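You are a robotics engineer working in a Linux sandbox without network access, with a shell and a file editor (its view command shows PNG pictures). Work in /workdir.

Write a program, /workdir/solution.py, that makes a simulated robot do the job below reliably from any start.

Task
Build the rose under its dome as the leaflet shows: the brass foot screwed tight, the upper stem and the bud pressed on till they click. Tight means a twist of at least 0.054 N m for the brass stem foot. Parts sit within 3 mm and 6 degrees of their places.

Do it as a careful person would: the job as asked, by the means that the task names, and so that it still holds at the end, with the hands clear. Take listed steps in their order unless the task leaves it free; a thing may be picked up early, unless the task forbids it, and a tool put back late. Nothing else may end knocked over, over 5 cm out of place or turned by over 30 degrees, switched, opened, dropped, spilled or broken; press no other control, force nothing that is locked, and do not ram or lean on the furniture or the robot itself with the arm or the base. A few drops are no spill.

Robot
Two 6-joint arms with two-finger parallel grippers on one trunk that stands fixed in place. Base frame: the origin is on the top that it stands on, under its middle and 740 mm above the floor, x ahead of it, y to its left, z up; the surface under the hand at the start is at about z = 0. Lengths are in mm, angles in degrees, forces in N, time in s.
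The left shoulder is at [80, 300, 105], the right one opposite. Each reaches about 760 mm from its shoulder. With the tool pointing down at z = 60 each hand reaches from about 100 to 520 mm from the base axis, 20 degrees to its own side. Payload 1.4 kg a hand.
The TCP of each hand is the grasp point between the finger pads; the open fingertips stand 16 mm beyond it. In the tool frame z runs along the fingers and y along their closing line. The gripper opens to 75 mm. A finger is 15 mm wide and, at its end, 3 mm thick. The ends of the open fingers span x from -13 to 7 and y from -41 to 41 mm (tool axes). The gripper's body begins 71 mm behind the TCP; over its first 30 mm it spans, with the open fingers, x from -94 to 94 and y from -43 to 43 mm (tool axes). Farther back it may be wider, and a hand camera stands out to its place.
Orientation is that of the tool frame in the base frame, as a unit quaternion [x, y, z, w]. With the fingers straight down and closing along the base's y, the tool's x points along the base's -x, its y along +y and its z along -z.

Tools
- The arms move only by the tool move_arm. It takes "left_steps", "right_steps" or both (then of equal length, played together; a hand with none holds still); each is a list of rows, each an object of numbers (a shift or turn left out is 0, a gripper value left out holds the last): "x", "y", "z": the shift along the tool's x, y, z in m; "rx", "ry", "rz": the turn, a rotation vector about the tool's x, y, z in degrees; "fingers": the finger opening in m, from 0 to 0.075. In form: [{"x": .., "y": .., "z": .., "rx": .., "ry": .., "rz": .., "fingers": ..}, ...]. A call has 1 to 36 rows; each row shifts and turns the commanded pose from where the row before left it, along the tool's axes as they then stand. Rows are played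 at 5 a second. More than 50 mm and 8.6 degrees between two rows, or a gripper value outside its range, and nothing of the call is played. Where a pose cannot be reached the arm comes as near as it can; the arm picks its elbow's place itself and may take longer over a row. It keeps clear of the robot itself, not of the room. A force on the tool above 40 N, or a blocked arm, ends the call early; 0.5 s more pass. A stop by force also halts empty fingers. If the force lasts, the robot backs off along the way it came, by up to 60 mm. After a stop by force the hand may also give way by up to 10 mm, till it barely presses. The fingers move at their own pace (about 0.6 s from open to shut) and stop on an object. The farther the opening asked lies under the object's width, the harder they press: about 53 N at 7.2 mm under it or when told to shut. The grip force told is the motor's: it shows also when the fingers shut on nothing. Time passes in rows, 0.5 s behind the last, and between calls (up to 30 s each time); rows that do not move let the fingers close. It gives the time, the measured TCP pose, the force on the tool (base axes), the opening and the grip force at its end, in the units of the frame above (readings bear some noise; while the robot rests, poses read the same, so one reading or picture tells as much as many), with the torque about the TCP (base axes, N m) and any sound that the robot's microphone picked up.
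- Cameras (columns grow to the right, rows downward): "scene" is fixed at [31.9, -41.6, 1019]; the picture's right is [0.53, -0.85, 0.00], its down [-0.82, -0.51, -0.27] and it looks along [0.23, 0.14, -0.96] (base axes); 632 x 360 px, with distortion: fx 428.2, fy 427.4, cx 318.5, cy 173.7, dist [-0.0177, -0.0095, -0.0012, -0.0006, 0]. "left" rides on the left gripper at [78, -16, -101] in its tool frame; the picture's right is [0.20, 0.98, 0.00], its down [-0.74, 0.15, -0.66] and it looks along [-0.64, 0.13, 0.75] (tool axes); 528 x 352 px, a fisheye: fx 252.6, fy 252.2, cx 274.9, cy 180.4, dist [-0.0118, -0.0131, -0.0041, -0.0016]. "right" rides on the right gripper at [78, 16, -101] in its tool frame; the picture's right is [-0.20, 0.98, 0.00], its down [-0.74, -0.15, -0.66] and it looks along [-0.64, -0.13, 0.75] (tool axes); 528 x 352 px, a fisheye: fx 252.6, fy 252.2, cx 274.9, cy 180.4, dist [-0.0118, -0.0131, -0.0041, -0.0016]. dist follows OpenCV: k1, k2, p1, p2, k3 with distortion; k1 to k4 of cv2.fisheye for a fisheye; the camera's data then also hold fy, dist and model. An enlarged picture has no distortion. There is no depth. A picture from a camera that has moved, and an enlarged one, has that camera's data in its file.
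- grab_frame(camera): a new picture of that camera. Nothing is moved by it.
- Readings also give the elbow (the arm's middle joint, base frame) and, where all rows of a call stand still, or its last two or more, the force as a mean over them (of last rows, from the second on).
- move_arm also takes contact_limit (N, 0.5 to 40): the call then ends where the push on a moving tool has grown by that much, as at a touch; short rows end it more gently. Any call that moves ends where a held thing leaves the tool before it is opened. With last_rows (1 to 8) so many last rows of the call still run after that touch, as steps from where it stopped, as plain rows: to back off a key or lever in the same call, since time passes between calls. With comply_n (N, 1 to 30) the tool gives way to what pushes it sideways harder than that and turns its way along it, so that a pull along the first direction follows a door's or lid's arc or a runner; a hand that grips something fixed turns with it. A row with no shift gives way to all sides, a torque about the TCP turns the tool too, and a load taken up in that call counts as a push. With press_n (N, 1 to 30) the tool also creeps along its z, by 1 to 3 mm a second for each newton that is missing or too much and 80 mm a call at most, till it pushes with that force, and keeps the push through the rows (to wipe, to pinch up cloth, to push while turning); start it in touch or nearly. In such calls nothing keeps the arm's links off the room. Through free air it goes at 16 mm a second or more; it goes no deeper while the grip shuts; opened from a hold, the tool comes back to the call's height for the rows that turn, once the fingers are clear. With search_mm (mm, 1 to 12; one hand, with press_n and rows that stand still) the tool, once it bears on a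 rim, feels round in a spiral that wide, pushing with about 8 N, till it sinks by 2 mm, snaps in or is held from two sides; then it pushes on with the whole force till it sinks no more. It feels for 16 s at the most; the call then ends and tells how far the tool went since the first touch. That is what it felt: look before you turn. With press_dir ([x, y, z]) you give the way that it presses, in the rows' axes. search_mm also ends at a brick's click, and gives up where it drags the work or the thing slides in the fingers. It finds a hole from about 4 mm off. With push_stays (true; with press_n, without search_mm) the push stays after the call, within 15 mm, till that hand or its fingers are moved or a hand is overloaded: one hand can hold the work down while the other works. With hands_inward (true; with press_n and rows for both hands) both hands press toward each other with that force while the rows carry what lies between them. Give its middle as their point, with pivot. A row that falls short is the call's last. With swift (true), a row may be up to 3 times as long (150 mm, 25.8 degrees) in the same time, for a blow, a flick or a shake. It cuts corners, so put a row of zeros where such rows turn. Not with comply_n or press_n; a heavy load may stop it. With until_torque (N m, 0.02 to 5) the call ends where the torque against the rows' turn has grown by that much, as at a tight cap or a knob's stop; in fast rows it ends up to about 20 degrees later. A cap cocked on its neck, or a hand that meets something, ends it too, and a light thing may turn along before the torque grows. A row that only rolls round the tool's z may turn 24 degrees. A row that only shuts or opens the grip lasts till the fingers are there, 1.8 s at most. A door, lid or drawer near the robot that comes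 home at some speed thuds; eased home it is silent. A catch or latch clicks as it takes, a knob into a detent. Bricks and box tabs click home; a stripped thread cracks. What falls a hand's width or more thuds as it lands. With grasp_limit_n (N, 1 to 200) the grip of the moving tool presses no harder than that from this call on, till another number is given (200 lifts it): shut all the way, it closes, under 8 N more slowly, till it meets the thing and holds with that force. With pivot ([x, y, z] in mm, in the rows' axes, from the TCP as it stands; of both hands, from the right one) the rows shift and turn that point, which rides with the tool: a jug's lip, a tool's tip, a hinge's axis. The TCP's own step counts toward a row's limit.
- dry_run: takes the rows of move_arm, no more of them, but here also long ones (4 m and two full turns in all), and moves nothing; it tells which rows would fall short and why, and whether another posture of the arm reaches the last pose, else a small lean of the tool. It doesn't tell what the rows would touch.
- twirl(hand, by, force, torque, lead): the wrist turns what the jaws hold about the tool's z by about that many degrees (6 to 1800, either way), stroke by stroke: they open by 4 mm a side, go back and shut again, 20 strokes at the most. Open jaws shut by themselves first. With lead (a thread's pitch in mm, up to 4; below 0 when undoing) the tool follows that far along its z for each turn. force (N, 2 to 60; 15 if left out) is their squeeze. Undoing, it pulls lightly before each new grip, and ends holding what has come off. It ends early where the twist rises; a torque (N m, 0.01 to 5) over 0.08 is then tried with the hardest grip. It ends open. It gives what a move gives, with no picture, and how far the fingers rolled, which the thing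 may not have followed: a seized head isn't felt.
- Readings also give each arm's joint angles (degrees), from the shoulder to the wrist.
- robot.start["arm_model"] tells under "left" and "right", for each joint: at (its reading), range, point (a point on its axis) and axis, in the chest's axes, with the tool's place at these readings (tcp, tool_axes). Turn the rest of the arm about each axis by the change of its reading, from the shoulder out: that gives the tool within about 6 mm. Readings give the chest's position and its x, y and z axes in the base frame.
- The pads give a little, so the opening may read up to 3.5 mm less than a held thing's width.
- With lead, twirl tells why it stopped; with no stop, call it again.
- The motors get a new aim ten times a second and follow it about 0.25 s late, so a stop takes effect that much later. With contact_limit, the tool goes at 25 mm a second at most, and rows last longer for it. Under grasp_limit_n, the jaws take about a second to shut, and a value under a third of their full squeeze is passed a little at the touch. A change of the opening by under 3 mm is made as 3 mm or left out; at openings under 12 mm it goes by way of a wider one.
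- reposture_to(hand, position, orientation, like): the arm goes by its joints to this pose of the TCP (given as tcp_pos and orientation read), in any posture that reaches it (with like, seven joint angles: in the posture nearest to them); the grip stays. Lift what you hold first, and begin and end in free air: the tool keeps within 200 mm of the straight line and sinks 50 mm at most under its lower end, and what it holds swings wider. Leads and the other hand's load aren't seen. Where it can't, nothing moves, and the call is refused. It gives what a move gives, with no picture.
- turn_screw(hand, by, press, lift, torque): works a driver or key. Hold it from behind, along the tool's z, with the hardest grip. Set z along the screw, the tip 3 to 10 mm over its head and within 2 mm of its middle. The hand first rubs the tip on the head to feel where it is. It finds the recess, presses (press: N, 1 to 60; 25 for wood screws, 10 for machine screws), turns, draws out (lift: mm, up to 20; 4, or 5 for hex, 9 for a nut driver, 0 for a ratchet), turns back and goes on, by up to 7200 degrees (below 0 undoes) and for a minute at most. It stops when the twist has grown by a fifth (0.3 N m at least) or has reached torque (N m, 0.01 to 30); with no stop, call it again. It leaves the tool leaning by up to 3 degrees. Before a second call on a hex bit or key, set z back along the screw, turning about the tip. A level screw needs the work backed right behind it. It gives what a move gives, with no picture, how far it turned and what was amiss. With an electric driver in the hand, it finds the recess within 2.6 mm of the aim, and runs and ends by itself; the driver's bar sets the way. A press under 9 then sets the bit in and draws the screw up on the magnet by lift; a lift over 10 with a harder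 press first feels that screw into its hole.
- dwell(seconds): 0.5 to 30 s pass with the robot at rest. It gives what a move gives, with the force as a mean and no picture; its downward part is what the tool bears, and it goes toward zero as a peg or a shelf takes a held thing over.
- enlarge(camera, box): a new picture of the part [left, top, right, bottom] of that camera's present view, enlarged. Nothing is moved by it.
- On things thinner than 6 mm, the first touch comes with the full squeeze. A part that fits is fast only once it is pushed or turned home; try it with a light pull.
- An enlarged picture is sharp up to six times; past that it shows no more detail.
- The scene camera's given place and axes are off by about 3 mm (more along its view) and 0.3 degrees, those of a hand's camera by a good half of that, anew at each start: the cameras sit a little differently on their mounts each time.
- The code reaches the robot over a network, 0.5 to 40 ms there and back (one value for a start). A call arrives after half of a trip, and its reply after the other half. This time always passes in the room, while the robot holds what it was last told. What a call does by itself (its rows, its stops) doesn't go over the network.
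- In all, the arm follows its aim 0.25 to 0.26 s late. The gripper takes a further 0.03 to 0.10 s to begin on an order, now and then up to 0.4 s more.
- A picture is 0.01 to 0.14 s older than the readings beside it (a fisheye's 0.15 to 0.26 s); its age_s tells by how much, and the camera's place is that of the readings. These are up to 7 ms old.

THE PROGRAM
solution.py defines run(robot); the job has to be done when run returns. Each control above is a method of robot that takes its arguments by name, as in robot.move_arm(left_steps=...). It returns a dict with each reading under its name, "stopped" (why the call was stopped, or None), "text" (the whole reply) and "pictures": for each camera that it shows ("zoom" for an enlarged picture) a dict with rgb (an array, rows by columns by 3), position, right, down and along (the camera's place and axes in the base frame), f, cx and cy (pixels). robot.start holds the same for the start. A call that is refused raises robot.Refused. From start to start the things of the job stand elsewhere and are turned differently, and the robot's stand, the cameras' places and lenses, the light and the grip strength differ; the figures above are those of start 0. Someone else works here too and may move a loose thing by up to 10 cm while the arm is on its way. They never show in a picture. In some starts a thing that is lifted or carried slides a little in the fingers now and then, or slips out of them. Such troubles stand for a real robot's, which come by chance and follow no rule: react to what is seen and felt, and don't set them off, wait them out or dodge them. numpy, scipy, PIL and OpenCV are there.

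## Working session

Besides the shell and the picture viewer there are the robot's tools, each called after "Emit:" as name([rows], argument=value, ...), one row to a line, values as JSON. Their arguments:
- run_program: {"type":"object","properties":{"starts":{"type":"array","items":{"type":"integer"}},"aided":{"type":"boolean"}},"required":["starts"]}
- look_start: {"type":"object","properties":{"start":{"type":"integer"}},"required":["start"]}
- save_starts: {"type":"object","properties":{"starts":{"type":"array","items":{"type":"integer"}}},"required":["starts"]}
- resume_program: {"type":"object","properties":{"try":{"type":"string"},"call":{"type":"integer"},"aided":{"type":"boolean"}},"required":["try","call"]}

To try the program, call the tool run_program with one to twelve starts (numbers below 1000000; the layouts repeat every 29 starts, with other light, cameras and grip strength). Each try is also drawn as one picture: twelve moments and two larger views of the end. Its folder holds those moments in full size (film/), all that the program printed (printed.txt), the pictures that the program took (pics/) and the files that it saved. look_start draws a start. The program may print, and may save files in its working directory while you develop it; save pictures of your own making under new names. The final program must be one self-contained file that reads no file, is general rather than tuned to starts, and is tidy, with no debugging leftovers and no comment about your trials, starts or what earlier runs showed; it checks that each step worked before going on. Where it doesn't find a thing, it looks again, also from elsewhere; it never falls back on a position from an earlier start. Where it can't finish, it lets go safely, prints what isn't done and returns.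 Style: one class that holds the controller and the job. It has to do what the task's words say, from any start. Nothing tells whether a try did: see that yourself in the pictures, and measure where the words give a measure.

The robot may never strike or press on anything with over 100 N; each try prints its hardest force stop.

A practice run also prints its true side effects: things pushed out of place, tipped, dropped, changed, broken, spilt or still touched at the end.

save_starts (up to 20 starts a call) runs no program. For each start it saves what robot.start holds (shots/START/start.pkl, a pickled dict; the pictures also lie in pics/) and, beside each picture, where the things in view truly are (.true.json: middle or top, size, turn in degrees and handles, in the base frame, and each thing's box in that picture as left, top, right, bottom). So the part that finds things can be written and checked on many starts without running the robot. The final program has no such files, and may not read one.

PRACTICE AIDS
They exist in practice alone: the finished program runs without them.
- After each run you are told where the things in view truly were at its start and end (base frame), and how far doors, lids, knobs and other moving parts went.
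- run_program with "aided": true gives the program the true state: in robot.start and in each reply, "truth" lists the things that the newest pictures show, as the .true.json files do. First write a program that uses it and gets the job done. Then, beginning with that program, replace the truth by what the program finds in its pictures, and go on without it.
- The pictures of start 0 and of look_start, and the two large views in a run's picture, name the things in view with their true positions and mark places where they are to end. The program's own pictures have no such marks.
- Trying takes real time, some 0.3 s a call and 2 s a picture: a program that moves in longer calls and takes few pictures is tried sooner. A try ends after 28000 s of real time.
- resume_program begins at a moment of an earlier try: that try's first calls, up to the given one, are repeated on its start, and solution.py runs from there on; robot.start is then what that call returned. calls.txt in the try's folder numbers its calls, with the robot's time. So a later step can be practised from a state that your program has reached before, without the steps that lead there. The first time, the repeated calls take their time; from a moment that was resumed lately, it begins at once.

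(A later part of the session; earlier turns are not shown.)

```bash
cd /workdir && cat src/a_geometry.py src/b_parts.py
```

```text
"""Builds the rose under its dome with two soft arms, guided by their hand cameras.

Lengths are in mm, angles in degrees, forces in N; poses are 4 x 4 matrices in the base frame.
The arms calibrate themselves on the plinth. Every part is modelled as a solid of revolution
whose outline is fitted to enlarged pictures, on the table and again in the hand.
"""
import re
from contextlib import suppress
from types import SimpleNamespace

import cv2
import numpy as np
from scipy.optimize import least_squares
from scipy.sparse.csgraph import dijkstra
from scipy.spatial.transform import Rotation

HANDS = ('left', 'right')
SIDE = {'left': -1, 'right': 1}
OTHER = {'left': 'right', 'right': 'left'}
UP = np.array([0., 0., 1.])
DOWNWARD = np.diag([-1., 1., -1.])

# The arm: joint ranges, and how each joint gives way.
LOWER = np.array([-120, -50, 28, -88, 14, -118.])
UPPER = np.array([120, 118, 158, 88, 166, 118.])
FRICTION = np.array([0.6, 0.6, 1.05, 1.3, 1., 0.8])
SCATTER = np.array([0.1, 0.25, 0.25, 0.14, 0.1, 0.12])
BACKLASH = np.array([0.19, 0.06, 0.06, 0.11, 0.1, 0.])
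STIFFNESS = np.array([80., 80., 80., 10., 10., 10.])
LEVERS = np.array([5.5, 6., 5.5, 4., 3., 1.6])
WRIST_TO_TCP = np.array([44., 0., 166.3])
TOOL_AT_ZERO = np.array([[0., 0., 1.], [0., 1., 0.], [-1., 0., 0.]])

# What the readings don't tell, as usual values and spreads: joint offsets, shift and turn of the camera,
# bending of shoulder, elbow and wrist under weight, shift and lean of the arm's base.
USUAL_ERRORS = np.r_[0.15, 0.3, np.zeros(10), 0.035, 0.04, 0.17, -0.3, 0, -0.4, 0, -0.77]
ERROR_SPREAD = np.r_[0.35, 0.25, 0.25, [2.5] * 3, [0.4] * 3, [0.2] * 3, 0.02, 0.05, 0.15, [1.] * 3, 0.18, 0.25]

# High postures from which a hand's camera overlooks the table.
HOME = np.array([0, -22, 80, 80, 90, -55.])
LOOKOUTS = np.array([(15, -10, 85, 83, 115, -90), (60, -20, 90, 83, 115, -90), (45, -20, 90, 83, 90, 0),
                     (20, -10, 85, 83, 75, 90)], float)

# A finger, slice by slice from its tip: z, x of its back, x of its front, thickness.
FINGER = np.array([(16, -5, 7, 3), (4, -14, 7, 6), (-9, -24, 7, 10), (-20, -33, 7, 13), (-30, -42, 7, 17),
                   (-43, -58, 7, 22), (-51, -77, 7, 26), (-60, -94, 7, 29), (-75, -94, 7, 29)], float)


def unit(v):
    v = np.asarray(v, float)
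    return v / (np.linalg.norm(v, axis=-1, keepdims=True) + 1e-12)


def norm(v):
    return np.linalg.norm(v, axis=-1)


def turn(axis, angle):
    """Rotation matrices about the x, y or z axis (0, 1, 2)."""
    a = np.radians(angle)
    i, j = (axis + 1) % 3, (axis + 2) % 3
    R = np.zeros(np.shape(a) + (3, 3))
    R[..., axis, axis] = 1
    R[..., i, i] = R[..., j, j] = np.cos(a)
    R[..., j, i] = np.sin(a)
    R[..., i, j] = -np.sin(a)
    return R


def rotation(vector):
    return Rotation.from_rotvec(vector, degrees=True).as_matrix()


def rotvec(R):
    return Rotation.from_matrix(R).as_rotvec(degrees=True)


def angle_between(a, b):
    return np.degrees(np.arccos(np.clip((unit(a) * unit(b)).sum(-1), -1, 1)))


def tilt_of(T):
    return angle_between(T[..., :3, 2], UP)


def heading_of(v):
    return np.degrees(np.arctan2(v[..., 1], v[..., 0]))


def swing(a, b):
    """The smallest rotation that takes direction a to direction b."""
    return rotation(unit(np.cross(a, b)) * angle_between(a, b))


def pose(R=None, p=(0, 0, 0)):
    R, p = np.eye(3) if R is None else np.asarray(R), np.asarray(p, float)
    T = np.zeros(np.broadcast_shapes(R.shape[:-2], p.shape[:-1]) + (4, 4))
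    T[..., :3, :3], T[..., :3, 3], T[..., 3, 3] = R, p, 1
    return T


def inverse(T):
    return np.linalg.inv(T)


def apply(T, points):
    return np.asarray(points, float) @ np.swapaxes(T[..., :3, :3], -1, -2) + (
        T[..., None, :3, 3] if np.ndim(points) > 1 else T[..., :3, 3])


def shifted(T, by):
    return pose(None, by) @ T


def backed(T, by):
    """Tool poses drawn back along their fingers."""
    return T @ pose(None, -by * UP)


def ring(radius, height=0., count=48):
    """Corners of a level circle; the last is the first again."""
    return radius * turn(2, np.linspace(0, 360, count + 1))[:, :, 0] + height * UP


def grid(*values):
    """All combinations of the values, one flat array for each."""
    return [g.ravel() for g in np.meshgrid(*[np.asarray(v, float) for v in values], indexing='ij')]


def arm_base(hand):
    return np.array([60., -300. * SIDE[hand], 105.])


def chain(hand, q):
    """Tool pose for joint angles q, with shoulder, elbow, forearm end, wrist and wrist motor."""
    q, side = np.moveaxis(np.asarray(q, float), -1, 0), SIDE[hand]
    R = turn(2, side * q[0])
    shoulder = arm_base(hand) + R @ [20., 0, 0]
    R = R @ turn(1, q[1])
    elbow = shoulder + R @ [0, 0, 264.]
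    R = R @ turn(1, q[2] - 90)
    forearm = elbow + R @ [245., 0, 60]
    R = R @ turn(1, q[3])
    wrist = forearm + R @ [74.1, 0, 0]
    motor = wrist + R @ [0, 0, 62.]
    R = R @ turn(2, -side * (q[4] - 90)) @ turn(0, side * q[5]) @ TOOL_AT_ZERO
    return pose(R, wrist + R @ WRIST_TO_TCP), (shoulder, elbow, forearm, wrist, motor)


def forward(hand, q):
    return chain(hand, q)[0]


def solve_joints(hand, T):
    """Joint angles for tool poses; NaN where the arm is too short."""
    side, R = SIDE[hand], T[..., :3, :3]
    w = T[..., :3, 3] - R @ WRIST_TO_TCP - arm_base(hand)
    heading = heading_of(w)
    M = turn(2, -heading) @ R @ TOOL_AT_ZERO.T
    yaw = np.degrees(np.arcsin(np.clip(M[..., 1, 0], -1, 1)))
    pitch = np.arctan2(-M[..., 2, 0], M[..., 0, 0])
    pitch = np.where(pitch < -2.1, pitch + 2 * np.pi, pitch)
    roll = np.degrees(np.arctan2(-M[..., 1, 2], M[..., 1, 1]))
    u = np.hypot(w[..., 0], w[..., 1]) - 20 - 74.1 * np.cos(pitch)
    v = w[..., 2] + 74.1 * np.sin(pitch)
    length = np.hypot(245, 60)
    c = (u * u + v * v - 264 ** 2 - length ** 2) / (2 * 264 * length)
    bend = np.arccos(np.where(abs(c) < 0.98, c, np.nan))
    lift = np.degrees(np.arctan2(u, v) - np.arctan2(length * np.sin(bend), 264 + length * c))
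    elbow = np.degrees(bend + np.arctan2(60, 245))
    wrist = np.degrees(pitch) - (lift + elbow - 90)
    return np.stack([side * heading, lift, elbow, wrist, 90 - side * yaw, side * roll], -1)


def jacobian(hand, q):
    """Shift (mm) and turn (degrees) of the tool for one degree of each joint."""
    T, U = forward(hand, q), forward(hand, q + 0.01 * np.eye(6))
    return np.c_[U[:, :3, 3] - T[:3, 3], rotvec(U[:, :3, :3] @ T[:3, :3].T)].T / 0.01


def weight_torques(hand, q):
    """Roughly what the arm's own weight puts on shoulder, elbow and wrist (N m)."""
    T, (shoulder, elbow, forearm, wrist, _) = chain(hand, q)
    out = unit((shoulder - arm_base(hand)))
    masses = [(1.4, (shoulder + elbow) / 2), (1., (elbow + forearm) / 2), (1.4, wrist + 35 * T[..., :3, 2])]
    return np.stack([sum(m * ((p - joint) * out).sum(-1) for m, p in masses[k:]) * 0.00981
                     for k, joint in enumerate((shoulder, elbow, forearm))], -1)


def lag_terms(hand, q, directions):
    """What a joint's lag behind its command depends on: its direction, and the weight it bears."""
    load = weight_torques(hand, q) @ np.eye(6)[1:4]
    return np.stack([directions, directions * abs(load), load, np.ones(6)], -1)


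def yielding(hand, q, force, point):
    """How far the commands must lead the joints for a point of the tool to push with a force."""
    J = jacobian(hand, q)
    lever = forward(hand, q)[:3, :3] @ point
    torques = np.degrees(J[:3].T @ force) / 1000 + J[3:].T @ np.cross(lever, force) / 1000
    return np.degrees(torques / STIFFNESS)


def finger_points(opening):
    """Points on both fingers in the tool frame: [finger, slice, point, xyz]."""
    z, back, front, thick = FINGER.T
    xs = [(front, 0), (front, 1), ((front + back) / 2, 0), ((front + back) / 2, 1), (back, 0), (back, 0.7)]
    return np.array([np.stack([np.c_[x, s * (opening / 2 + k * thick), z] for x, k in xs], 1) for s in (-1, 1)])


def arm_spheres(hand, q, opening):
    """Centres and radii of spheres that cover the hand and the arm, and how many are the hand's."""
    T, (shoulder, elbow, forearm, wrist, motor) = chain(hand, q)
    fingers = finger_points(opening).reshape(-1, 3)
    body = [(x, y, -82, 14) for x in (-82, -44, -6) for y in (-36, 0, 36)]
    body += [(-44, 0, -115, 32), (-44, 0, -145, 32), (15, 0, -118, 9), (40, 8 * SIDE[hand], -116, 9),
             (62, 12 * SIDE[hand], -114, 9), (86, 17 * SIDE[hand], -110, 21)]
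    local = np.r_[np.c_[fingers, np.zeros(len(fingers))], body]
    links = [(wrist, 36), (motor, 40), (forearm, 42)]
    links += [(forearm + (elbow - forearm) * t, 45) for t in (0.2, 0.4, 0.6, 0.8, 1)]
    links += [(elbow + (shoulder - elbow) * t, 42) for t in (0.2, 0.4, 0.6, 0.8, 1)]
    centres = np.concatenate([apply(T, local[:, :3]), np.stack([p for p, _ in links], -2)], -2)
    return centres, np.r_[local[:, 3], [r for _, r in links]], len(local)


def box_distance(points, T, half):
    d = abs((points - T[:3, 3]) @ T[:3, :3]) - half
    return norm(np.maximum(d, 0)) + np.minimum(d.max(-1), 0)


def cylinder_distance(points, T, radius, bottom, top):
    v = points - T[:3, 3]
    height = v @ T[:3, 2]
    out = np.sqrt(np.maximum((v * v).sum(-1) - height ** 2, 0)) - radius
    up = np.maximum(bottom - height, height - top)
    return np.hypot(np.maximum(out, 0), np.maximum(up, 0)) + np.minimum(np.maximum(out, up), 0)


def between(A, B, fractions):
    """Poses on the straight line from A to B."""
    t = np.asarray(fractions, float)[:, None]
    return pose(rotation(t * rotvec(B[:3, :3] @ A[:3, :3].T)) @ A[:3, :3], A[:3, 3] + t * (B[:3, 3] - A[:3, 3]))


def subdivide(corners, step):
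    """Joint angles along a polygon, at most step degrees apart."""
    pieces = [np.linspace(a, b, 2 + int(abs(b - a).max() / step))[1:] for a, b in zip(corners, corners[1:])]
    return np.concatenate([corners[:1]] + pieces)


def eased(count):
    """Fractions of a way that begins and ends gently."""
    t = np.arange(1, count + 1) / count
    return t - np.sin(2 * np.pi * t) / 7


AREA = ((60., 590.), (-520., 600.))
CELL = 2.
BOARD_TOP = 9.
BOARD_HALF = np.array([135., 310., BOARD_TOP])
LEAFLET_HALF = np.array([40., 220., 160.])
GREEN, RED, BRASS = 1, 2, 3
STANDOFF = 32.
AMPLE = 14.
SPINS = np.arange(0, 360, 10.)


def solid(profile, regular=999, wires=(), **details):
    """A solid of revolution: (radius, height) from the middle of its foot to its top, and further edges.

    Above the height called regular its outline is too ragged to be fitted."""
    profile = np.array(profile, float)
    return SimpleNamespace(profile=profile, radius=profile[:, 0].max(), middle=profile[:, 1].max() / 2,
                           regular=regular, wires=wires, **details)


def painted(profile, paints, **details):
    """A solid with convex patches of colour: paints gives each colour from a height on."""
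    shape = solid(profile, **details)
    bands = [(a, b) for a, b in zip(shape.profile, shape.profile[1:]) if b[1] > a[1]]
    patches = [np.r_[ring(*a, 12), ring(*b, 12)] for a, b in bands] + [np.resize(w, (26, 3)) for w in shape.wires]
    shape.patches = np.array(patches)
    shape.paints = [[colour for start, colour in paints if start <= p[:, 2].min()][-1] for p in patches]
    return shape


def hold(height, depth, width, opening, force, release=None):
    """A way to grip: height on the part, depth along the fingers, width there, opening before, force, and after."""
    return SimpleNamespace(height=height, depth=depth, width=width, opening=opening, force=force,
                           release=release or opening)


SOCKET = [(0, 8), (2.8, 8), (2.8, 1.9), (4.7, 0), (7, 0), (7, 10.5)]
BLADE_EDGE = np.array([(8.2, 4.2, 5.3), (11.6, 7.6, 7.5), (15.5, 10.5, 9.5), (20.3, 12.3, 11.3), (25.2, 12.3, 12.1),
                       (30, 10.9, 12.4), (33.9, 8.4, 12.6), (37.3, 5, 12.2), (40.3, 0, 11)])
BLADE = np.r_[BLADE_EDGE, BLADE_EDGE[-2::-1] * [1, -1, 1]]

# hull: cylinders (radius, bottom, top) round the part. seat: its height on the plinth. entry: how far above its
# seat it meets what it goes on. stop: how far above its seat it is lowered. rests: the tilts at which it may lie.
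# grip and tilts: how it is held for mounting. below and above: how it is passed from hand to hand.
PARTS = {
    'plinth': solid([
        (0, 0.5), (61.2, 0.5), (62.65, 2), (62.65, 9.8), (62.15, 11.4), (60.85, 12.9), (58.9, 14), (56.3, 14.7),
        (53.4, 15), (47.75, 15), (47.75, 19.9), (45.15, 23.1), (7.35, 23.1), (7.35, 35), (6.4, 36), (2.8, 36),
        (2.8, 43.4), (1.8, 45), (0, 45)], title='plinth', hull=[(63, 0, 15), (48, 15, 23), (8, 23, 45)], seat=0),
    'moss': painted(
        [(8.4, 0), (27.5, 0), (29, 4), (27.6, 9), (21.4, 11.8), (8.4, 12), (8.4, 0)], [(0, GREEN)],
        title='moss ring', hull=[(29, 0, 12)], seat=23.1, entry=22, stop=0.8, weight=0.1, rests=(0, 180),
        grip=hold(6, 13, 56, 72, 6), tilts=(0, 6, 12), below=hold(6, 13, 56, 72, 6), above=hold(6, 13, 56, 72, 6)),
    'foot': painted([
        (0, 8), (3.2, 8), (3.2, 2), (4.6, 0), (9.7, 0), (9.7, 15.5), (8.9, 15.5), (6, 19.1), (3.5, 19.1), (3.5, 33.1),
        (6.1, 35.1), (6.1, 36.2), (3.3, 36.2), (3.3, 46.7), (2.2, 46.7), (2.2, 53.2), (1, 56.1), (0, 56.1)],
        [(0, BRASS), (19, GREEN)], title='brass foot', hull=[(10, 0, 19), (6, 19, 37), (3.5, 37, 56)], seat=36,
        entry=9, stop=4.8, weight=0.3, rests=(0, 98), grip=hold(9, 12.3, 18, 32, 20), tilts=(0, 6, 12),
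        below=hold(7.5, 12.3, 18, 32, 20), above=hold(42.5, 12, 6, 22, 25)),
    'leaf': painted(
        [(3.7, 0), (7.4, 0), (7.4, 9.4), (6.9, 10.1), (3.7, 10.1), (3.7, 0)], [(0, GREEN)], title='leaf trio',
        wires=[BLADE @ turn(2, a) for a in (0, 120, 240)], hull=[(7.5, 0, 10), (41, 4, 13)], seat=72.2, entry=20,
        stop=5, weight=0.05, rests=(0, 25, 180), grip=hold(8.5, 13.5, 13.6, 21, 15, 19), tilts=(0, 6, 12),
        below=hold(1.5, 14, 13.6, 21, 15), above=hold(8.5, 13.5, 13.6, 21, 15, 19)),
    'stem': painted(SOCKET + [
        (6.4, 11.1), (3.6, 11.1), (3.6, 15.1), (8.5, 19.1), (8.5, 28.3), (3.4, 28.3), (3.4, 34.8), (2.3, 34.8),
        (2.3, 41.1), (1.3, 43.6), (0, 43.6)], [(0, GREEN)], title='upper stem', hull=[(8.5, 0, 28), (3.5, 28, 44)],
        seat=82.7, entry=9.5, stop=2.5, weight=0.05, rests=(0, 86, 112), grip=hold(23.5, 12.3, 16, 32, 30),
        tilts=(6, 0, 12, 18, 24), below=hold(4.5, 12.3, 13, 28, 20), above=hold(24.5, 12.3, 16, 32, 20)),
    'cup': painted([
        (3.8, 0), (9, 0), (13, 1.3), (16.8, 3), (19.5, 4.8), (22, 7), (24.6, 9.8), (26.9, 13), (28.8, 16.4),
        (33.5, 27), (26, 27), (22, 17.1), (7, 2.9), (7, 5.8), (3.8, 5.8), (3.8, 0)], [(0, RED)], regular=17,
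        title='petal cup', hull=[(18, 0, 6), (29, 6, 26)], seat=110.5, entry=16, stop=0.8, weight=0.1,
        rests=(0, 30, 180), grip=hold(25, 6, 58, 75, 6), tilts=(0, 6, 12, 18, 24, 30),
        below=hold(20, 12, 58, 75, 6), above=hold(25, 6, 58, 75, 6)),
    'bud': painted(
        SOCKET + [(12.6, 13), (16, 17), (18.1, 22), (19.25, 28), (18.3, 34.8), (12.8, 41), (0, 41)],
        [(0, GREEN), (10, RED)], regular=30, title='bud', hull=[(7, 0, 11), (19, 11, 41)], seat=117.5, entry=9,
        stop=3, weight=0.15, rests=(0, 64, 180), grip=hold(29.5, 12, 36.5, 50, 30), tilts=(18, 12, 24, 30, 36),
        below=hold(4.5, 12.3, 13, 28, 25), above=hold(29.5, 12, 36.5, 50, 20)),
    'dome': solid([
        (49.5, 0), (51.8, 0), (51.8, 4.8), (51.4, 4.8), (51.4, 114), (49.7, 124.4), (44.6, 133.9), (36.4, 142.1),
        (25.7, 148.4), (15.9, 151.8), (10.9, 152.9), (5.9, 157), (5.9, 162), (12, 166), (12, 176), (6.5, 180.4),
        (0, 181)], title='dome', hull=[(53, 0, 134), (38, 134, 154), (12, 154, 181)], seat=15, entry=156, stop=0.3,
        weight=1., grip=hold(171, 6, 22.5, 44, 200), tilts=(45, 37, 53, 61, 69)),
}
LOOSE = ('moss', 'foot', 'leaf', 'stem', 'cup', 'bud')
ORDER = (*LOOSE, 'dome')

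# The outer and the back edge of a finger that is wide open.
FINGER_EDGES = ([(6.07, 53.18, -31.45), (5.9, 45.13, -11.86), (5.56, 40.7, 14), (5.68, 40, 15.85), (5.69, 38.7, 15.85)],
                [(-19.72, 37.68, -0.34), (-44.52, 39.36, -27.66)])
FINGERS = SimpleNamespace(profile=None, middle=0,
                          wires=[np.array(edge) * [1, side, 1] for edge in FINGER_EDGES for side in (1, -1)])


def leaflet_pose(edge):
    """The pose of a box behind the leaflet's face, from the pose of its lower edge."""
    return edge @ pose(turn(1, 26.8)) @ pose(None, [LEAFLET_HALF[0], 0, LEAFLET_HALF[2] - 15])


def grasp_pose(grip, tilt, spin):
    """The tool in a part's frame; a positive tilt lowers the camera beside the part."""
    R = turn(2, spin) @ turn(1, -np.asarray(tilt, float)) @ DOWNWARD
    return pose(R, grip.height * UP - R @ [1, 0, grip.depth])


def hull_points(name, gap=30.):
    """Points on a part's hull."""
    return np.concatenate([ring(radius, h, 8)[1:] for radius, bottom, top in PARTS[name].hull
                           for h in np.linspace(bottom, top, 2 + int((top - bottom) / gap))])


def assembly(names):
    """The plinth with these parts on it, as one solid."""
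    pieces = [PARTS[name].profile + [0, PARTS[name].seat] for name in ['plinth', *names]]
    a, b = np.concatenate([p[:-1] for p in pieces]), np.concatenate([p[1:] for p in pieces])
    levels = np.unique(a[:, 1].round(3))
    heights = (levels[:, None] + [-1e-3, 1e-3]).ravel()
    t = (heights[:, None] - a[:, 1]) / (b[:, 1] - a[:, 1] + 1e-9)
    radii = np.where((t >= 0) & (t <= 1), a[:, 0] + t * (b[:, 0] - a[:, 0]), 0).max(1)
    outer = np.c_[radii, np.repeat(levels, 2)].astype(np.float32)
    return solid(cv2.approxPolyDP(outer, 0.08, False)[:, 0])


def rest_poses(name, place):
    """Poses in which a part may lie with its middle over a place on the floor."""
    shape, poses = PARTS[name], []
    for tilt in shape.rests:
        yaw, spin = grid(np.arange(0, 360, 20 + 40 * bool(shape.wires)) if tilt % 180 else [0],
                         np.arange(0, 120, 20) if shape.wires else [0])
        R = turn(2, yaw) @ turn(1, tilt) @ turn(2, spin)
        lowest = (R[0] @ shape.patches.reshape(-1, 3).T)[2].min()
        poses += list(pose(R, place - R[..., 2] * shape.middle * [1, 1, 0] - lowest * UP))
    return poses
```

```bash
cd /workdir && cat src/c_vision.py
```

```text
def contour(profile, eye, step):
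    """Edges of a solid of revolution that show from the eye: points, tangents, normals, is-silhouette."""
    profile = np.asarray(profile, float)
    d = np.diff(profile, axis=0)
    normal = unit(np.c_[d[:, 1], -d[:, 0]])
    distance, heading, rows = np.hypot(eye[0], eye[1]) + 1e-9, np.arctan2(eye[1], eye[0]), []
    for i, ((r, h), (nr, nz)) in enumerate(zip(profile, normal)):
        grazing = (r - nz * (eye[2] - h) / nr) / distance if abs(nr) > 1e-6 else 2
        if abs(grazing) < 1:
            n = max(1, round(norm(d[i]) / step))
            side = profile[i] + np.outer((np.arange(n) + 0.5) / n, d[i])
            for a in (np.arccos(grazing), -np.arccos(grazing)):
                rows.append(np.c_[side, np.tile([a, -nz, nr, 0, nr, nz, 1], (n, 1))])
        if i and r > 0:
            n = max(8, int(2 * np.pi * r / step))
            a = (np.arange(n) + 0.5) * 2 * np.pi / n
            before, after = [m[0] * (distance * np.cos(a) - r) + m[1] * (eye[2] - h) > 0 for m in normal[i - 1:i + 1]]
            rim = (before != after) & (d[i - 1, 0] * d[i, 1] > d[i - 1, 1] * d[i, 0])
            crease = before & after & (normal[i - 1] @ normal[i] < 0.9)
            mean = unit(normal[i - 1] + normal[i])
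            rows.append(np.c_[np.tile([r, h], (n, 1)), a, np.tile([0, 0, 1, *mean], (n, 1)), rim][rim | crease])
    r, h, a, tr, tz, ta, nr, nz, rim = np.concatenate(rows).T
    c, s = np.cos(a + heading), np.sin(a + heading)
    points = np.c_[r * c, r * s, h]
    seen = ~hidden(profile, points, eye)
    tangents, normals = np.c_[tr * c - ta * s, tr * s + ta * c, tz], np.c_[nr * c, nr * s, nz]
    return points[seen], tangents[seen], normals[seen], rim[seen] > 0


def strung(corners, step):
    """Edges along a polygon, in the same form."""
    corners = np.asarray(corners, float)
    ends = np.r_[0, np.cumsum(norm(np.diff(corners, axis=0)))]
    count = 1 + int(ends[-1] / step)
    at = (np.arange(count) + 0.5) * ends[-1] / count
    k = np.searchsorted(ends, at) - 1
    tangents = unit(corners[k + 1] - corners[k])
    return corners[k] + (at - ends[k])[:, None] * tangents, tangents, np.cross(tangents, UP), np.ones(count, bool)


def hidden(profile, points, eye):
    """Which points the solid of revolution hides from the eye."""
    profile = np.asarray(profile, float)
    span = max(np.ptp(profile[:, 1]), 2 * profile[:, 0].max())
    along = points[:, None] + unit(eye - points)[:, None] * (span * np.linspace(0.08, 1, 40) ** 2)[:, None]
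    r, h = np.hypot(along[..., 0], along[..., 1]), along[..., 2]
    inside = np.zeros(r.shape, bool)
    for (r0, h0), (r1, h1) in zip(profile, profile[1:]):
        if h0 != h1:
            t = (h - h0) / (h1 - h0)
            inside ^= (t >= 0) & (t < 1) & (r < r0 + t * (r1 - r0) - 0.05 * np.sign(h1 - h0))
    return inside.any(1)


def project(view, points):
    """Pixels of points of the base frame, in a pinhole or a fisheye picture."""
    X = (points - view.pose[:3, 3]) @ view.pose[:3, :3]
    if view.dist is None:
        scale = 1 / np.maximum(X[..., 2], 1)
    else:
        r = np.hypot(X[..., 0], X[..., 1]) + 1e-9
        a = np.arctan2(r, X[..., 2])
        scale = a * np.polyval([*view.dist[::-1], 1], np.minimum(a, 1.4) ** 2) / r
    return view.centre + view.f * X[..., :2] * scale[..., None]


def sample(image, pixels, outside=0):
    pixels = np.clip(pixels, -9999, 9999).astype(np.float32)
    return cv2.remap(image, pixels[..., 0], pixels[..., 1], cv2.INTER_LINEAR, borderValue=outside)


def visible(view, pixels):
    return sample(view.free, pixels[None])[0] > 0.99 if len(pixels) else np.zeros(0, bool)


def cover(view, points, rim=2):
    """Marks what the hull of the points hides in the picture."""
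    ahead = (points - view.pose[:3, 3]) @ view.pose[:3, 2] > 5
    if ahead.sum() > 2:
        hull = cv2.convexHull(np.clip(project(view, points[ahead]), -9999, 9999).astype(np.int32))
        cv2.fillConvexPoly(view.free, hull, 0)
        cv2.polylines(view.free, [hull], True, 0, 2 * rim + 1)


def mask_fingers(view, tool, opening, within=np.inf):
    for finger in apply(tool, finger_points(opening)):
        for k in range(len(finger) - 1):
            if norm(finger[k] - view.pose[:3, 3]).min() < within:
                cover(view, finger[k:k + 2].reshape(-1, 3), 2 + int(view.f / 120))


def mask_part(view, name, T):
    for radius, bottom, top in PARTS[name].hull:
        cover(view, apply(T, np.r_[ring(radius + 1, bottom, 16), ring(radius + 1, top, 16)]))


def outline(view, shape, T, spacing):
    """The edges of a shape at pose T: points, their pixels, outward directions there, is-silhouette."""
    eye = apply(inverse(T), view.pose[:3, 3])
    step = spacing * norm(eye - [0, 0, shape.middle]) / view.f
    edges = [strung(corners, step) for corners in shape.wires]
    if shape.profile is not None:
        round_edges = contour(shape.profile, eye, step)
        edges.append([a[round_edges[0][:, 2] <= shape.regular] for a in round_edges])
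    points, tangents, normals, rim = map(np.concatenate, zip(*edges))
    points, tangents, normals = apply(T, points), tangents @ T[:3, :3].T, normals @ T[:3, :3].T
    pixels = project(view, points)
    across = unit(project(view, points + 0.05 * tangents) - pixels)[:, ::-1] * [1, -1]
    across *= np.where(((project(view, points + 0.05 * normals) - pixels) * across).sum(1) < 0, -1, 1)[:, None]
    return points, pixels, across, rim


def edge_maps(image, free, blur=1.5):
    """How clearly each pixel lies on an edge, for eight directions."""
    gx, gy = cv2.Sobel(image, cv2.CV_32F, 1, 0) / 8, cv2.Sobel(image, cv2.CV_32F, 0, 1) / 8
    xx, xy, yy = [(a * b).sum(2) for a, b in ((gx, gx), (gx, gy), (gy, gy))]
    maps = []
    for a in np.arange(8) * np.pi / 8:
        c, s = np.cos(a), np.sin(a)
        share = (c * c * xx + 2 * c * s * xy + s * s * yy) / (xx + yy + 0.01)
        maps.append(cv2.GaussianBlur((share ** 4).astype(np.float32), (0, 0), blur))
    maps = np.array(maps)
    return (maps - maps.mean()) * (free > 0.99)


def edge_votes(maps, pixels, across, reach):
    """Mean edge strength under an outline for every second shift within reach."""
    direction = np.round(np.arctan2(across[:, 1], across[:, 0]) * 8 / np.pi).astype(int) % 8
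    votes = np.zeros((reach + 1, reach + 1), np.float32)
    for (u, v), k in zip(np.round(pixels).astype(int) - reach, direction):
        i, j = max(0, (1 - v) // 2), max(0, (1 - u) // 2)
        if i <= reach and j <= reach:
            patch = maps[k, v + 2 * i:v + 2 * reach + 1:2, u + 2 * j:u + 2 * reach + 1:2]
            votes[i:i + patch.shape[0], j:j + patch.shape[1]] += patch
    return votes / max(len(pixels), 1)


def search(view, shape, guesses, reach, keep):
    """Shifts each guessed pose across the picture; gives the poses that lie best on edges."""
    if view.edges is None:
        view.edges = edge_maps(view.image, view.free)
    found = []
    for T in guesses:
        depth = (apply(T, [0, 0, shape.middle]) - view.pose[:3, 3]) @ view.pose[:3, 2]
        span = int(np.clip(reach * view.f / depth, 2, 160))
        _, pixels, across, _ = outline(view, shape, T, 5)
        votes = edge_votes(view.edges, pixels, across, span)
        v, u = np.nonzero(votes == cv2.dilate(votes, np.ones((5, 5))))
        for k in np.argsort(-votes[v, u])[:keep]:
            by = np.array([2 * u[k] - span, 2 * v[k] - span]) * depth / view.f
            found.append((votes[v[k], u[k]], shifted(T, view.pose[:3, :2] @ by)))
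    return [T for _, T in sorted(found, key=lambda item: -item[0])[:keep]]


def edges_near(image, pixels, across, reach):
    """Offsets and strengths of the edges met on a short line across each outline point."""
    steps = np.arange(-reach - 1, reach + 1.01, 0.5)
    lines = pixels[:, None] + steps[:, None] * across[:, None]
    aside = (across[:, ::-1] * [-1, 1])[:, None]
    values = sum(sample(image, lines + k * aside) for k in (-1.5, 0, 1.5)) / 3
    slope = norm(values[:, 2:] - values[:, :-2])
    a, b, c = slope[:, :-2], slope[:, 1:-1], slope[:, 2:]
    offsets = steps[2:-2] + np.clip(0.25 * (a - c) / np.minimum(a - 2 * b + c, -1e-9), -0.5, 0.5)
    return offsets, np.where((b >= a) & (b > c), b * b / (b * b + 0.25 ** 2), 0)


def refine(views, shape, T, prior, spread, widths=(5, 3, 2, 1.2, 0.8, 0.8)):
    """Pulls the outline onto the edges of the pictures, held by a prior pose and its covariance.

    Gives the pose, the share of the outline that found an edge, and the share that is in view."""
    centre, firmness = np.array([0, 0, shape.middle]), inverse(spread)
    for width in widths:
        middle, parts = apply(T, centre), []
        for view in views:
            points, pixels, across, _ = outline(view, shape, T, 3)
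            seen = visible(view, pixels)
            if seen.sum() >= 12:
                points, pixels, across = points[seen], pixels[seen], across[seen]
                slope = np.stack([((project(view, points + 0.01 * e) - pixels) * across).sum(1) / 0.01
                                  for e in np.eye(3)], 1)
                parts.append((np.c_[slope, np.radians(np.cross(points - middle, slope))],
                              *edges_near(view.image, pixels, across, int(2.5 * width + 2))))
        if not parts:
            return SimpleNamespace(pose=T, quality=0, shown=0)
        J, offsets, strengths = map(np.concatenate, zip(*parts))
        pull = firmness @ np.r_[apply(prior, centre) - middle, rotvec(prior[:3, :3] @ T[:3, :3].T)]
        x = np.zeros(6)
        for _ in range(5):
            match = strengths * np.exp(-0.5 * ((offsets - (J @ x)[:, None]) / width) ** 2)
            total = match.sum(1)
            weight = total / (total + 0.15) * np.minimum(total, 1) / (1.5 * max(width, 1)) ** 2
            H = J.T @ (J * weight[:, None]) + firmness
            x = np.linalg.solve(H, J.T @ (weight * (match * offsets).sum(1) / (total + 1e-9)) + pull)
        R = rotation(x[3:]) @ T[:3, :3]
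        T = pose(R, middle + x[:3] - R @ centre)
    return SimpleNamespace(pose=T, quality=match.max(1).mean(), shown=seen.mean())


def covariance(across, along, tilt, spin=1., R=np.eye(3)):
    """Spread of a pose: shifts across and along the z of the frame R, turns off and about it."""
    A = np.kron(np.eye(2), R) * [across, across, along, tilt, tilt, spin]
    return A @ A.T


def locate(view, shape, guesses, spread, reach, prior=None, keep=3):
    """The best fit of a shape within reach of the guessed poses."""
    fits = [refine([view], shape, T, T if prior is None else prior, spread)
            for T in search(view, shape, guesses, reach, keep)]
    return max(fits, key=lambda fit: fit.quality)


def colours(image, free=1.):
    """How surely each pixel is green, red and brass."""
    level = np.log(image ** 2 + 6)
    a, b = level[..., 1] - level[..., 0], level[..., 1] - level[..., 2]

    def above(value, softness):
        return np.clip(0.5 + value / softness, 0, 1)

    return np.array([above(a + 0.02, 0.1) * above(a + b - 0.48, 0.3), above(-a - 0.75, 0.3) * above(0.35 - b, 0.2),
                     above(-a - 0.06, 0.1) * above(b + 0.6 * a - 0.48, 0.2)]) * (free > 0.99)


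def silhouette(view, shape, T):
    """The colours that a part at pose T would show, in a picture a quarter the size."""
    drawn, points = np.zeros(view.free[2::4, 2::4].shape, np.uint8), apply(T, shape.patches)
    pixels = np.clip(4 * project(view, points) - 8, -99999, 99999).astype(np.int32)
    for k in np.argsort(-norm(points.mean(1) - view.pose[:3, 3])):
        cv2.fillConvexPoly(drawn, cv2.convexHull(pixels[k]), shape.paints[k], shift=4)
    return drawn


def read_colours(view, known):
    """Notes the picture's colours, a quarter the size; -1 where it is masked or shows one of the known parts."""
    sure = colours(view.image[2::4, 2::4])
    view.paints = np.where(view.free[2::4, 2::4] > 0.99, (sure.argmax(0) + 1) * (sure.max(0) > 0.5), -1)
    for name, T in known.items():
        if name in LOOSE:
            drawn = cv2.dilate(silhouette(view, PARTS[name], T), np.ones((7, 7)))
            view.paints[(drawn > 0) & (drawn == view.paints)] = -1


def likeness(views, shape, T):
    """How well a part's silhouette matches the colours in and round it, and the shift that would centre it."""
    scores, A, b = [], 0.02 * np.eye(3), np.zeros(3)
    for view in views:
        ray = apply(T, [0, 0, shape.middle]) - view.pose[:3, 3]
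        scale = max(ray @ view.pose[:3, 2], 20) / view.f * 4
        drawn = silhouette(view, shape, T)
        near = cv2.dilate(drawn, np.ones((1 + 2 * int(8 / scale),) * 2)) > 0
        mine, seen = drawn * (view.paints >= 0), view.paints * (near & (view.paints > 0))
        counts = np.bincount((4 * mine + seen).ravel(), minlength=16).reshape(4, 4)
        same, either = np.diag(counts)[1:], (counts.sum(0) + counts.sum(1) - np.diag(counts))[1:]
        scores.append((same / (either + 12)) @ either ** 0.7 / ((either ** 0.7).sum() + 1e-9))
        if mine.any() and seen.any():
            shift = view.pose[:3, 1::-1] @ (np.argwhere(seen).mean(0) - np.argwhere(mine).mean(0)) * scale
            across = np.eye(3) - np.outer(unit(ray), unit(ray))
            A, b = A + across, b + across @ shift
    return np.mean(scores), np.linalg.solve(A, b)


def centred(views, shape, T):
    """Draws a silhouette onto the colours near it; gives the likeness and the pose."""
    for _ in range(3):
        T = shifted(T, likeness(views, shape, T)[1])
    return likeness(views, shape, T)[0], T


def nestled(views, shape, T, reach=1.):
    """Shifts and turns a silhouette step by step as long as its likeness grows."""
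    best, centre = likeness(views, shape, T)[0], pose(None, [0, 0, shape.middle])
    for size in reach * np.array([1, 1, 0.5, 0.5, 0.25, 0.25]):
        for step in np.r_[np.eye(6), -np.eye(6)] * [3, 3, 3, 12, 12, 12] * size:
            moved = shifted(T @ centre @ pose(rotation(step[3:])) @ inverse(centre), step[:3])
            score = likeness(views, shape, moved)[0]
            if score > best + 0.002:
                best, T = score, moved
    return best, T


def judged(views, name, fit):
    """A fit with its likeness and a score of both edges and colours."""
    fit.name, fit.likeness = name, likeness(views, PARTS[name], fit.pose)[0]
    fit.score = fit.likeness + 0.7 * fit.quality
    return fit


def fit_part(view, name, T, spread, reach):
    """The best fit of a part near the pose T, or None if the picture doesn't show it there."""
    shape = PARTS[name]
    if name not in LOOSE:
        fit = locate(view, shape, [T], spread, reach, T)
        return fit if fit.quality > 0.4 else None
    guesses = search(view, shape, [T], reach, 2) + [centred([view], shape, T)[1]]
    fits = [judged([view], name, refine([view], shape, guess, T, spread)) for guess in guesses]
    if max(fit.quality for fit in fits) < 0.45:
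        guess = nestled([view], shape, guesses[-1], 0.6)[1]
        fits.append(judged([view], name, refine([view], shape, guess, guess, spread)))
    fit = max(fits, key=lambda fit: fit.score)
    return fit if fit.quality > 0.5 or (fit.likeness > 0.6 and fit.quality > 0.25) else None


def identify(views, names, place):
    """The fit of whichever of these parts lies at a place, in whatever pose."""
    rough = [(*centred(views, PARTS[name], T), name) for name in names for T in rest_poses(name, place)]
    rough.sort(key=lambda item: -item[0])
    level = [item for item in rough[3:] if item[2] == rough[0][2] and tilt_of(item[1]) < 1]
    fits = []
    for _, T, name in rough[:3] + level[:1]:
        shape = PARTS[name]
        for guess in (T, nestled(views, shape, T)[1], *search(views[0], shape, [T], 5, 1)):
            fit = refine(views, shape, guess, guess, covariance(3, 3, 4, 5), (8, 5, 3, 2, 1.5, 1.2))
            fits.append(judged(views, name, fit))
    return max(fits, key=lambda fit: fit.score + 0.04 * (tilt_of(fit.pose) < 8))


def map_points(height):
    x, y = np.meshgrid(np.arange(*AREA[0], CELL), np.arange(*AREA[1], CELL))
    return np.dstack([x, y, np.full(x.shape, height)])


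def top_view(view, height):
    """The picture as a map of the level plane at that height (rows along y, columns along x), and its free part."""
    pixels = project(view, map_points(height))
    return sample(view.image, pixels), cv2.erode(sample(view.free, pixels), np.ones((3, 3)))


def fused(views, height, paint):
    """The mean of the maps that paint makes of the pictures' top views; near and steep views count most."""
    total, seen = 0, 0.01
    for view in views:
        image, free = top_view(view, height)
        ray = view.pose[:3, 3] - map_points(height)
        weight = (free > 0.99) * (300 * np.maximum(ray[..., 2], 0) / norm(ray) ** 2) ** 2
        total, seen = total + paint(image, free) * weight, seen + weight
    return (total / seen).astype(np.float32)


def map_peaks(score, count, gap):
    """Places (x, y) and heights of the highest peaks of a map, at least gap apart."""
    score, places = score.astype(np.float32), []
    for _ in range(count):
        v, u = np.unravel_index(score.argmax(), score.shape)
        places.append((np.array([AREA[0][0] + CELL * u, AREA[1][0] + CELL * v]), score[v, u]))
        cv2.circle(score, (int(u), int(v)), int(gap / CELL), -1e9, -1)
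    return places


def outline_votes(maps, corners):
    """Mean edge strength under a flat polygon, for each cell of the map as its origin."""
    points, tangents = strung(corners, 7)[:2]
    steps = np.round(points[:, :2] / CELL).astype(int)
    pad, (rows, columns) = abs(steps).max(), maps.shape[1:]
    padded = np.pad(maps, ((0, 0), (pad, pad), (pad, pad)))
    return sum(padded[round(a / 22.5) % 8, v:v + rows, u:u + columns]
               for (u, v), a in zip(steps + pad, heading_of(tangents) + 90)) / len(steps)


def best_placing(maps, corners, yaws, allowed=1):
    """The level pose at which a polygon lies best on the edges of a map, and how well."""
    found = [(*map_peaks(outline_votes(maps, corners @ turn(2, yaw).T) * allowed, 1, 0)[0], yaw) for yaw in yaws]
    place, strength, yaw = max(found, key=lambda item: item[1])
    return pose(turn(2, yaw), [*place, 0]), strength
```

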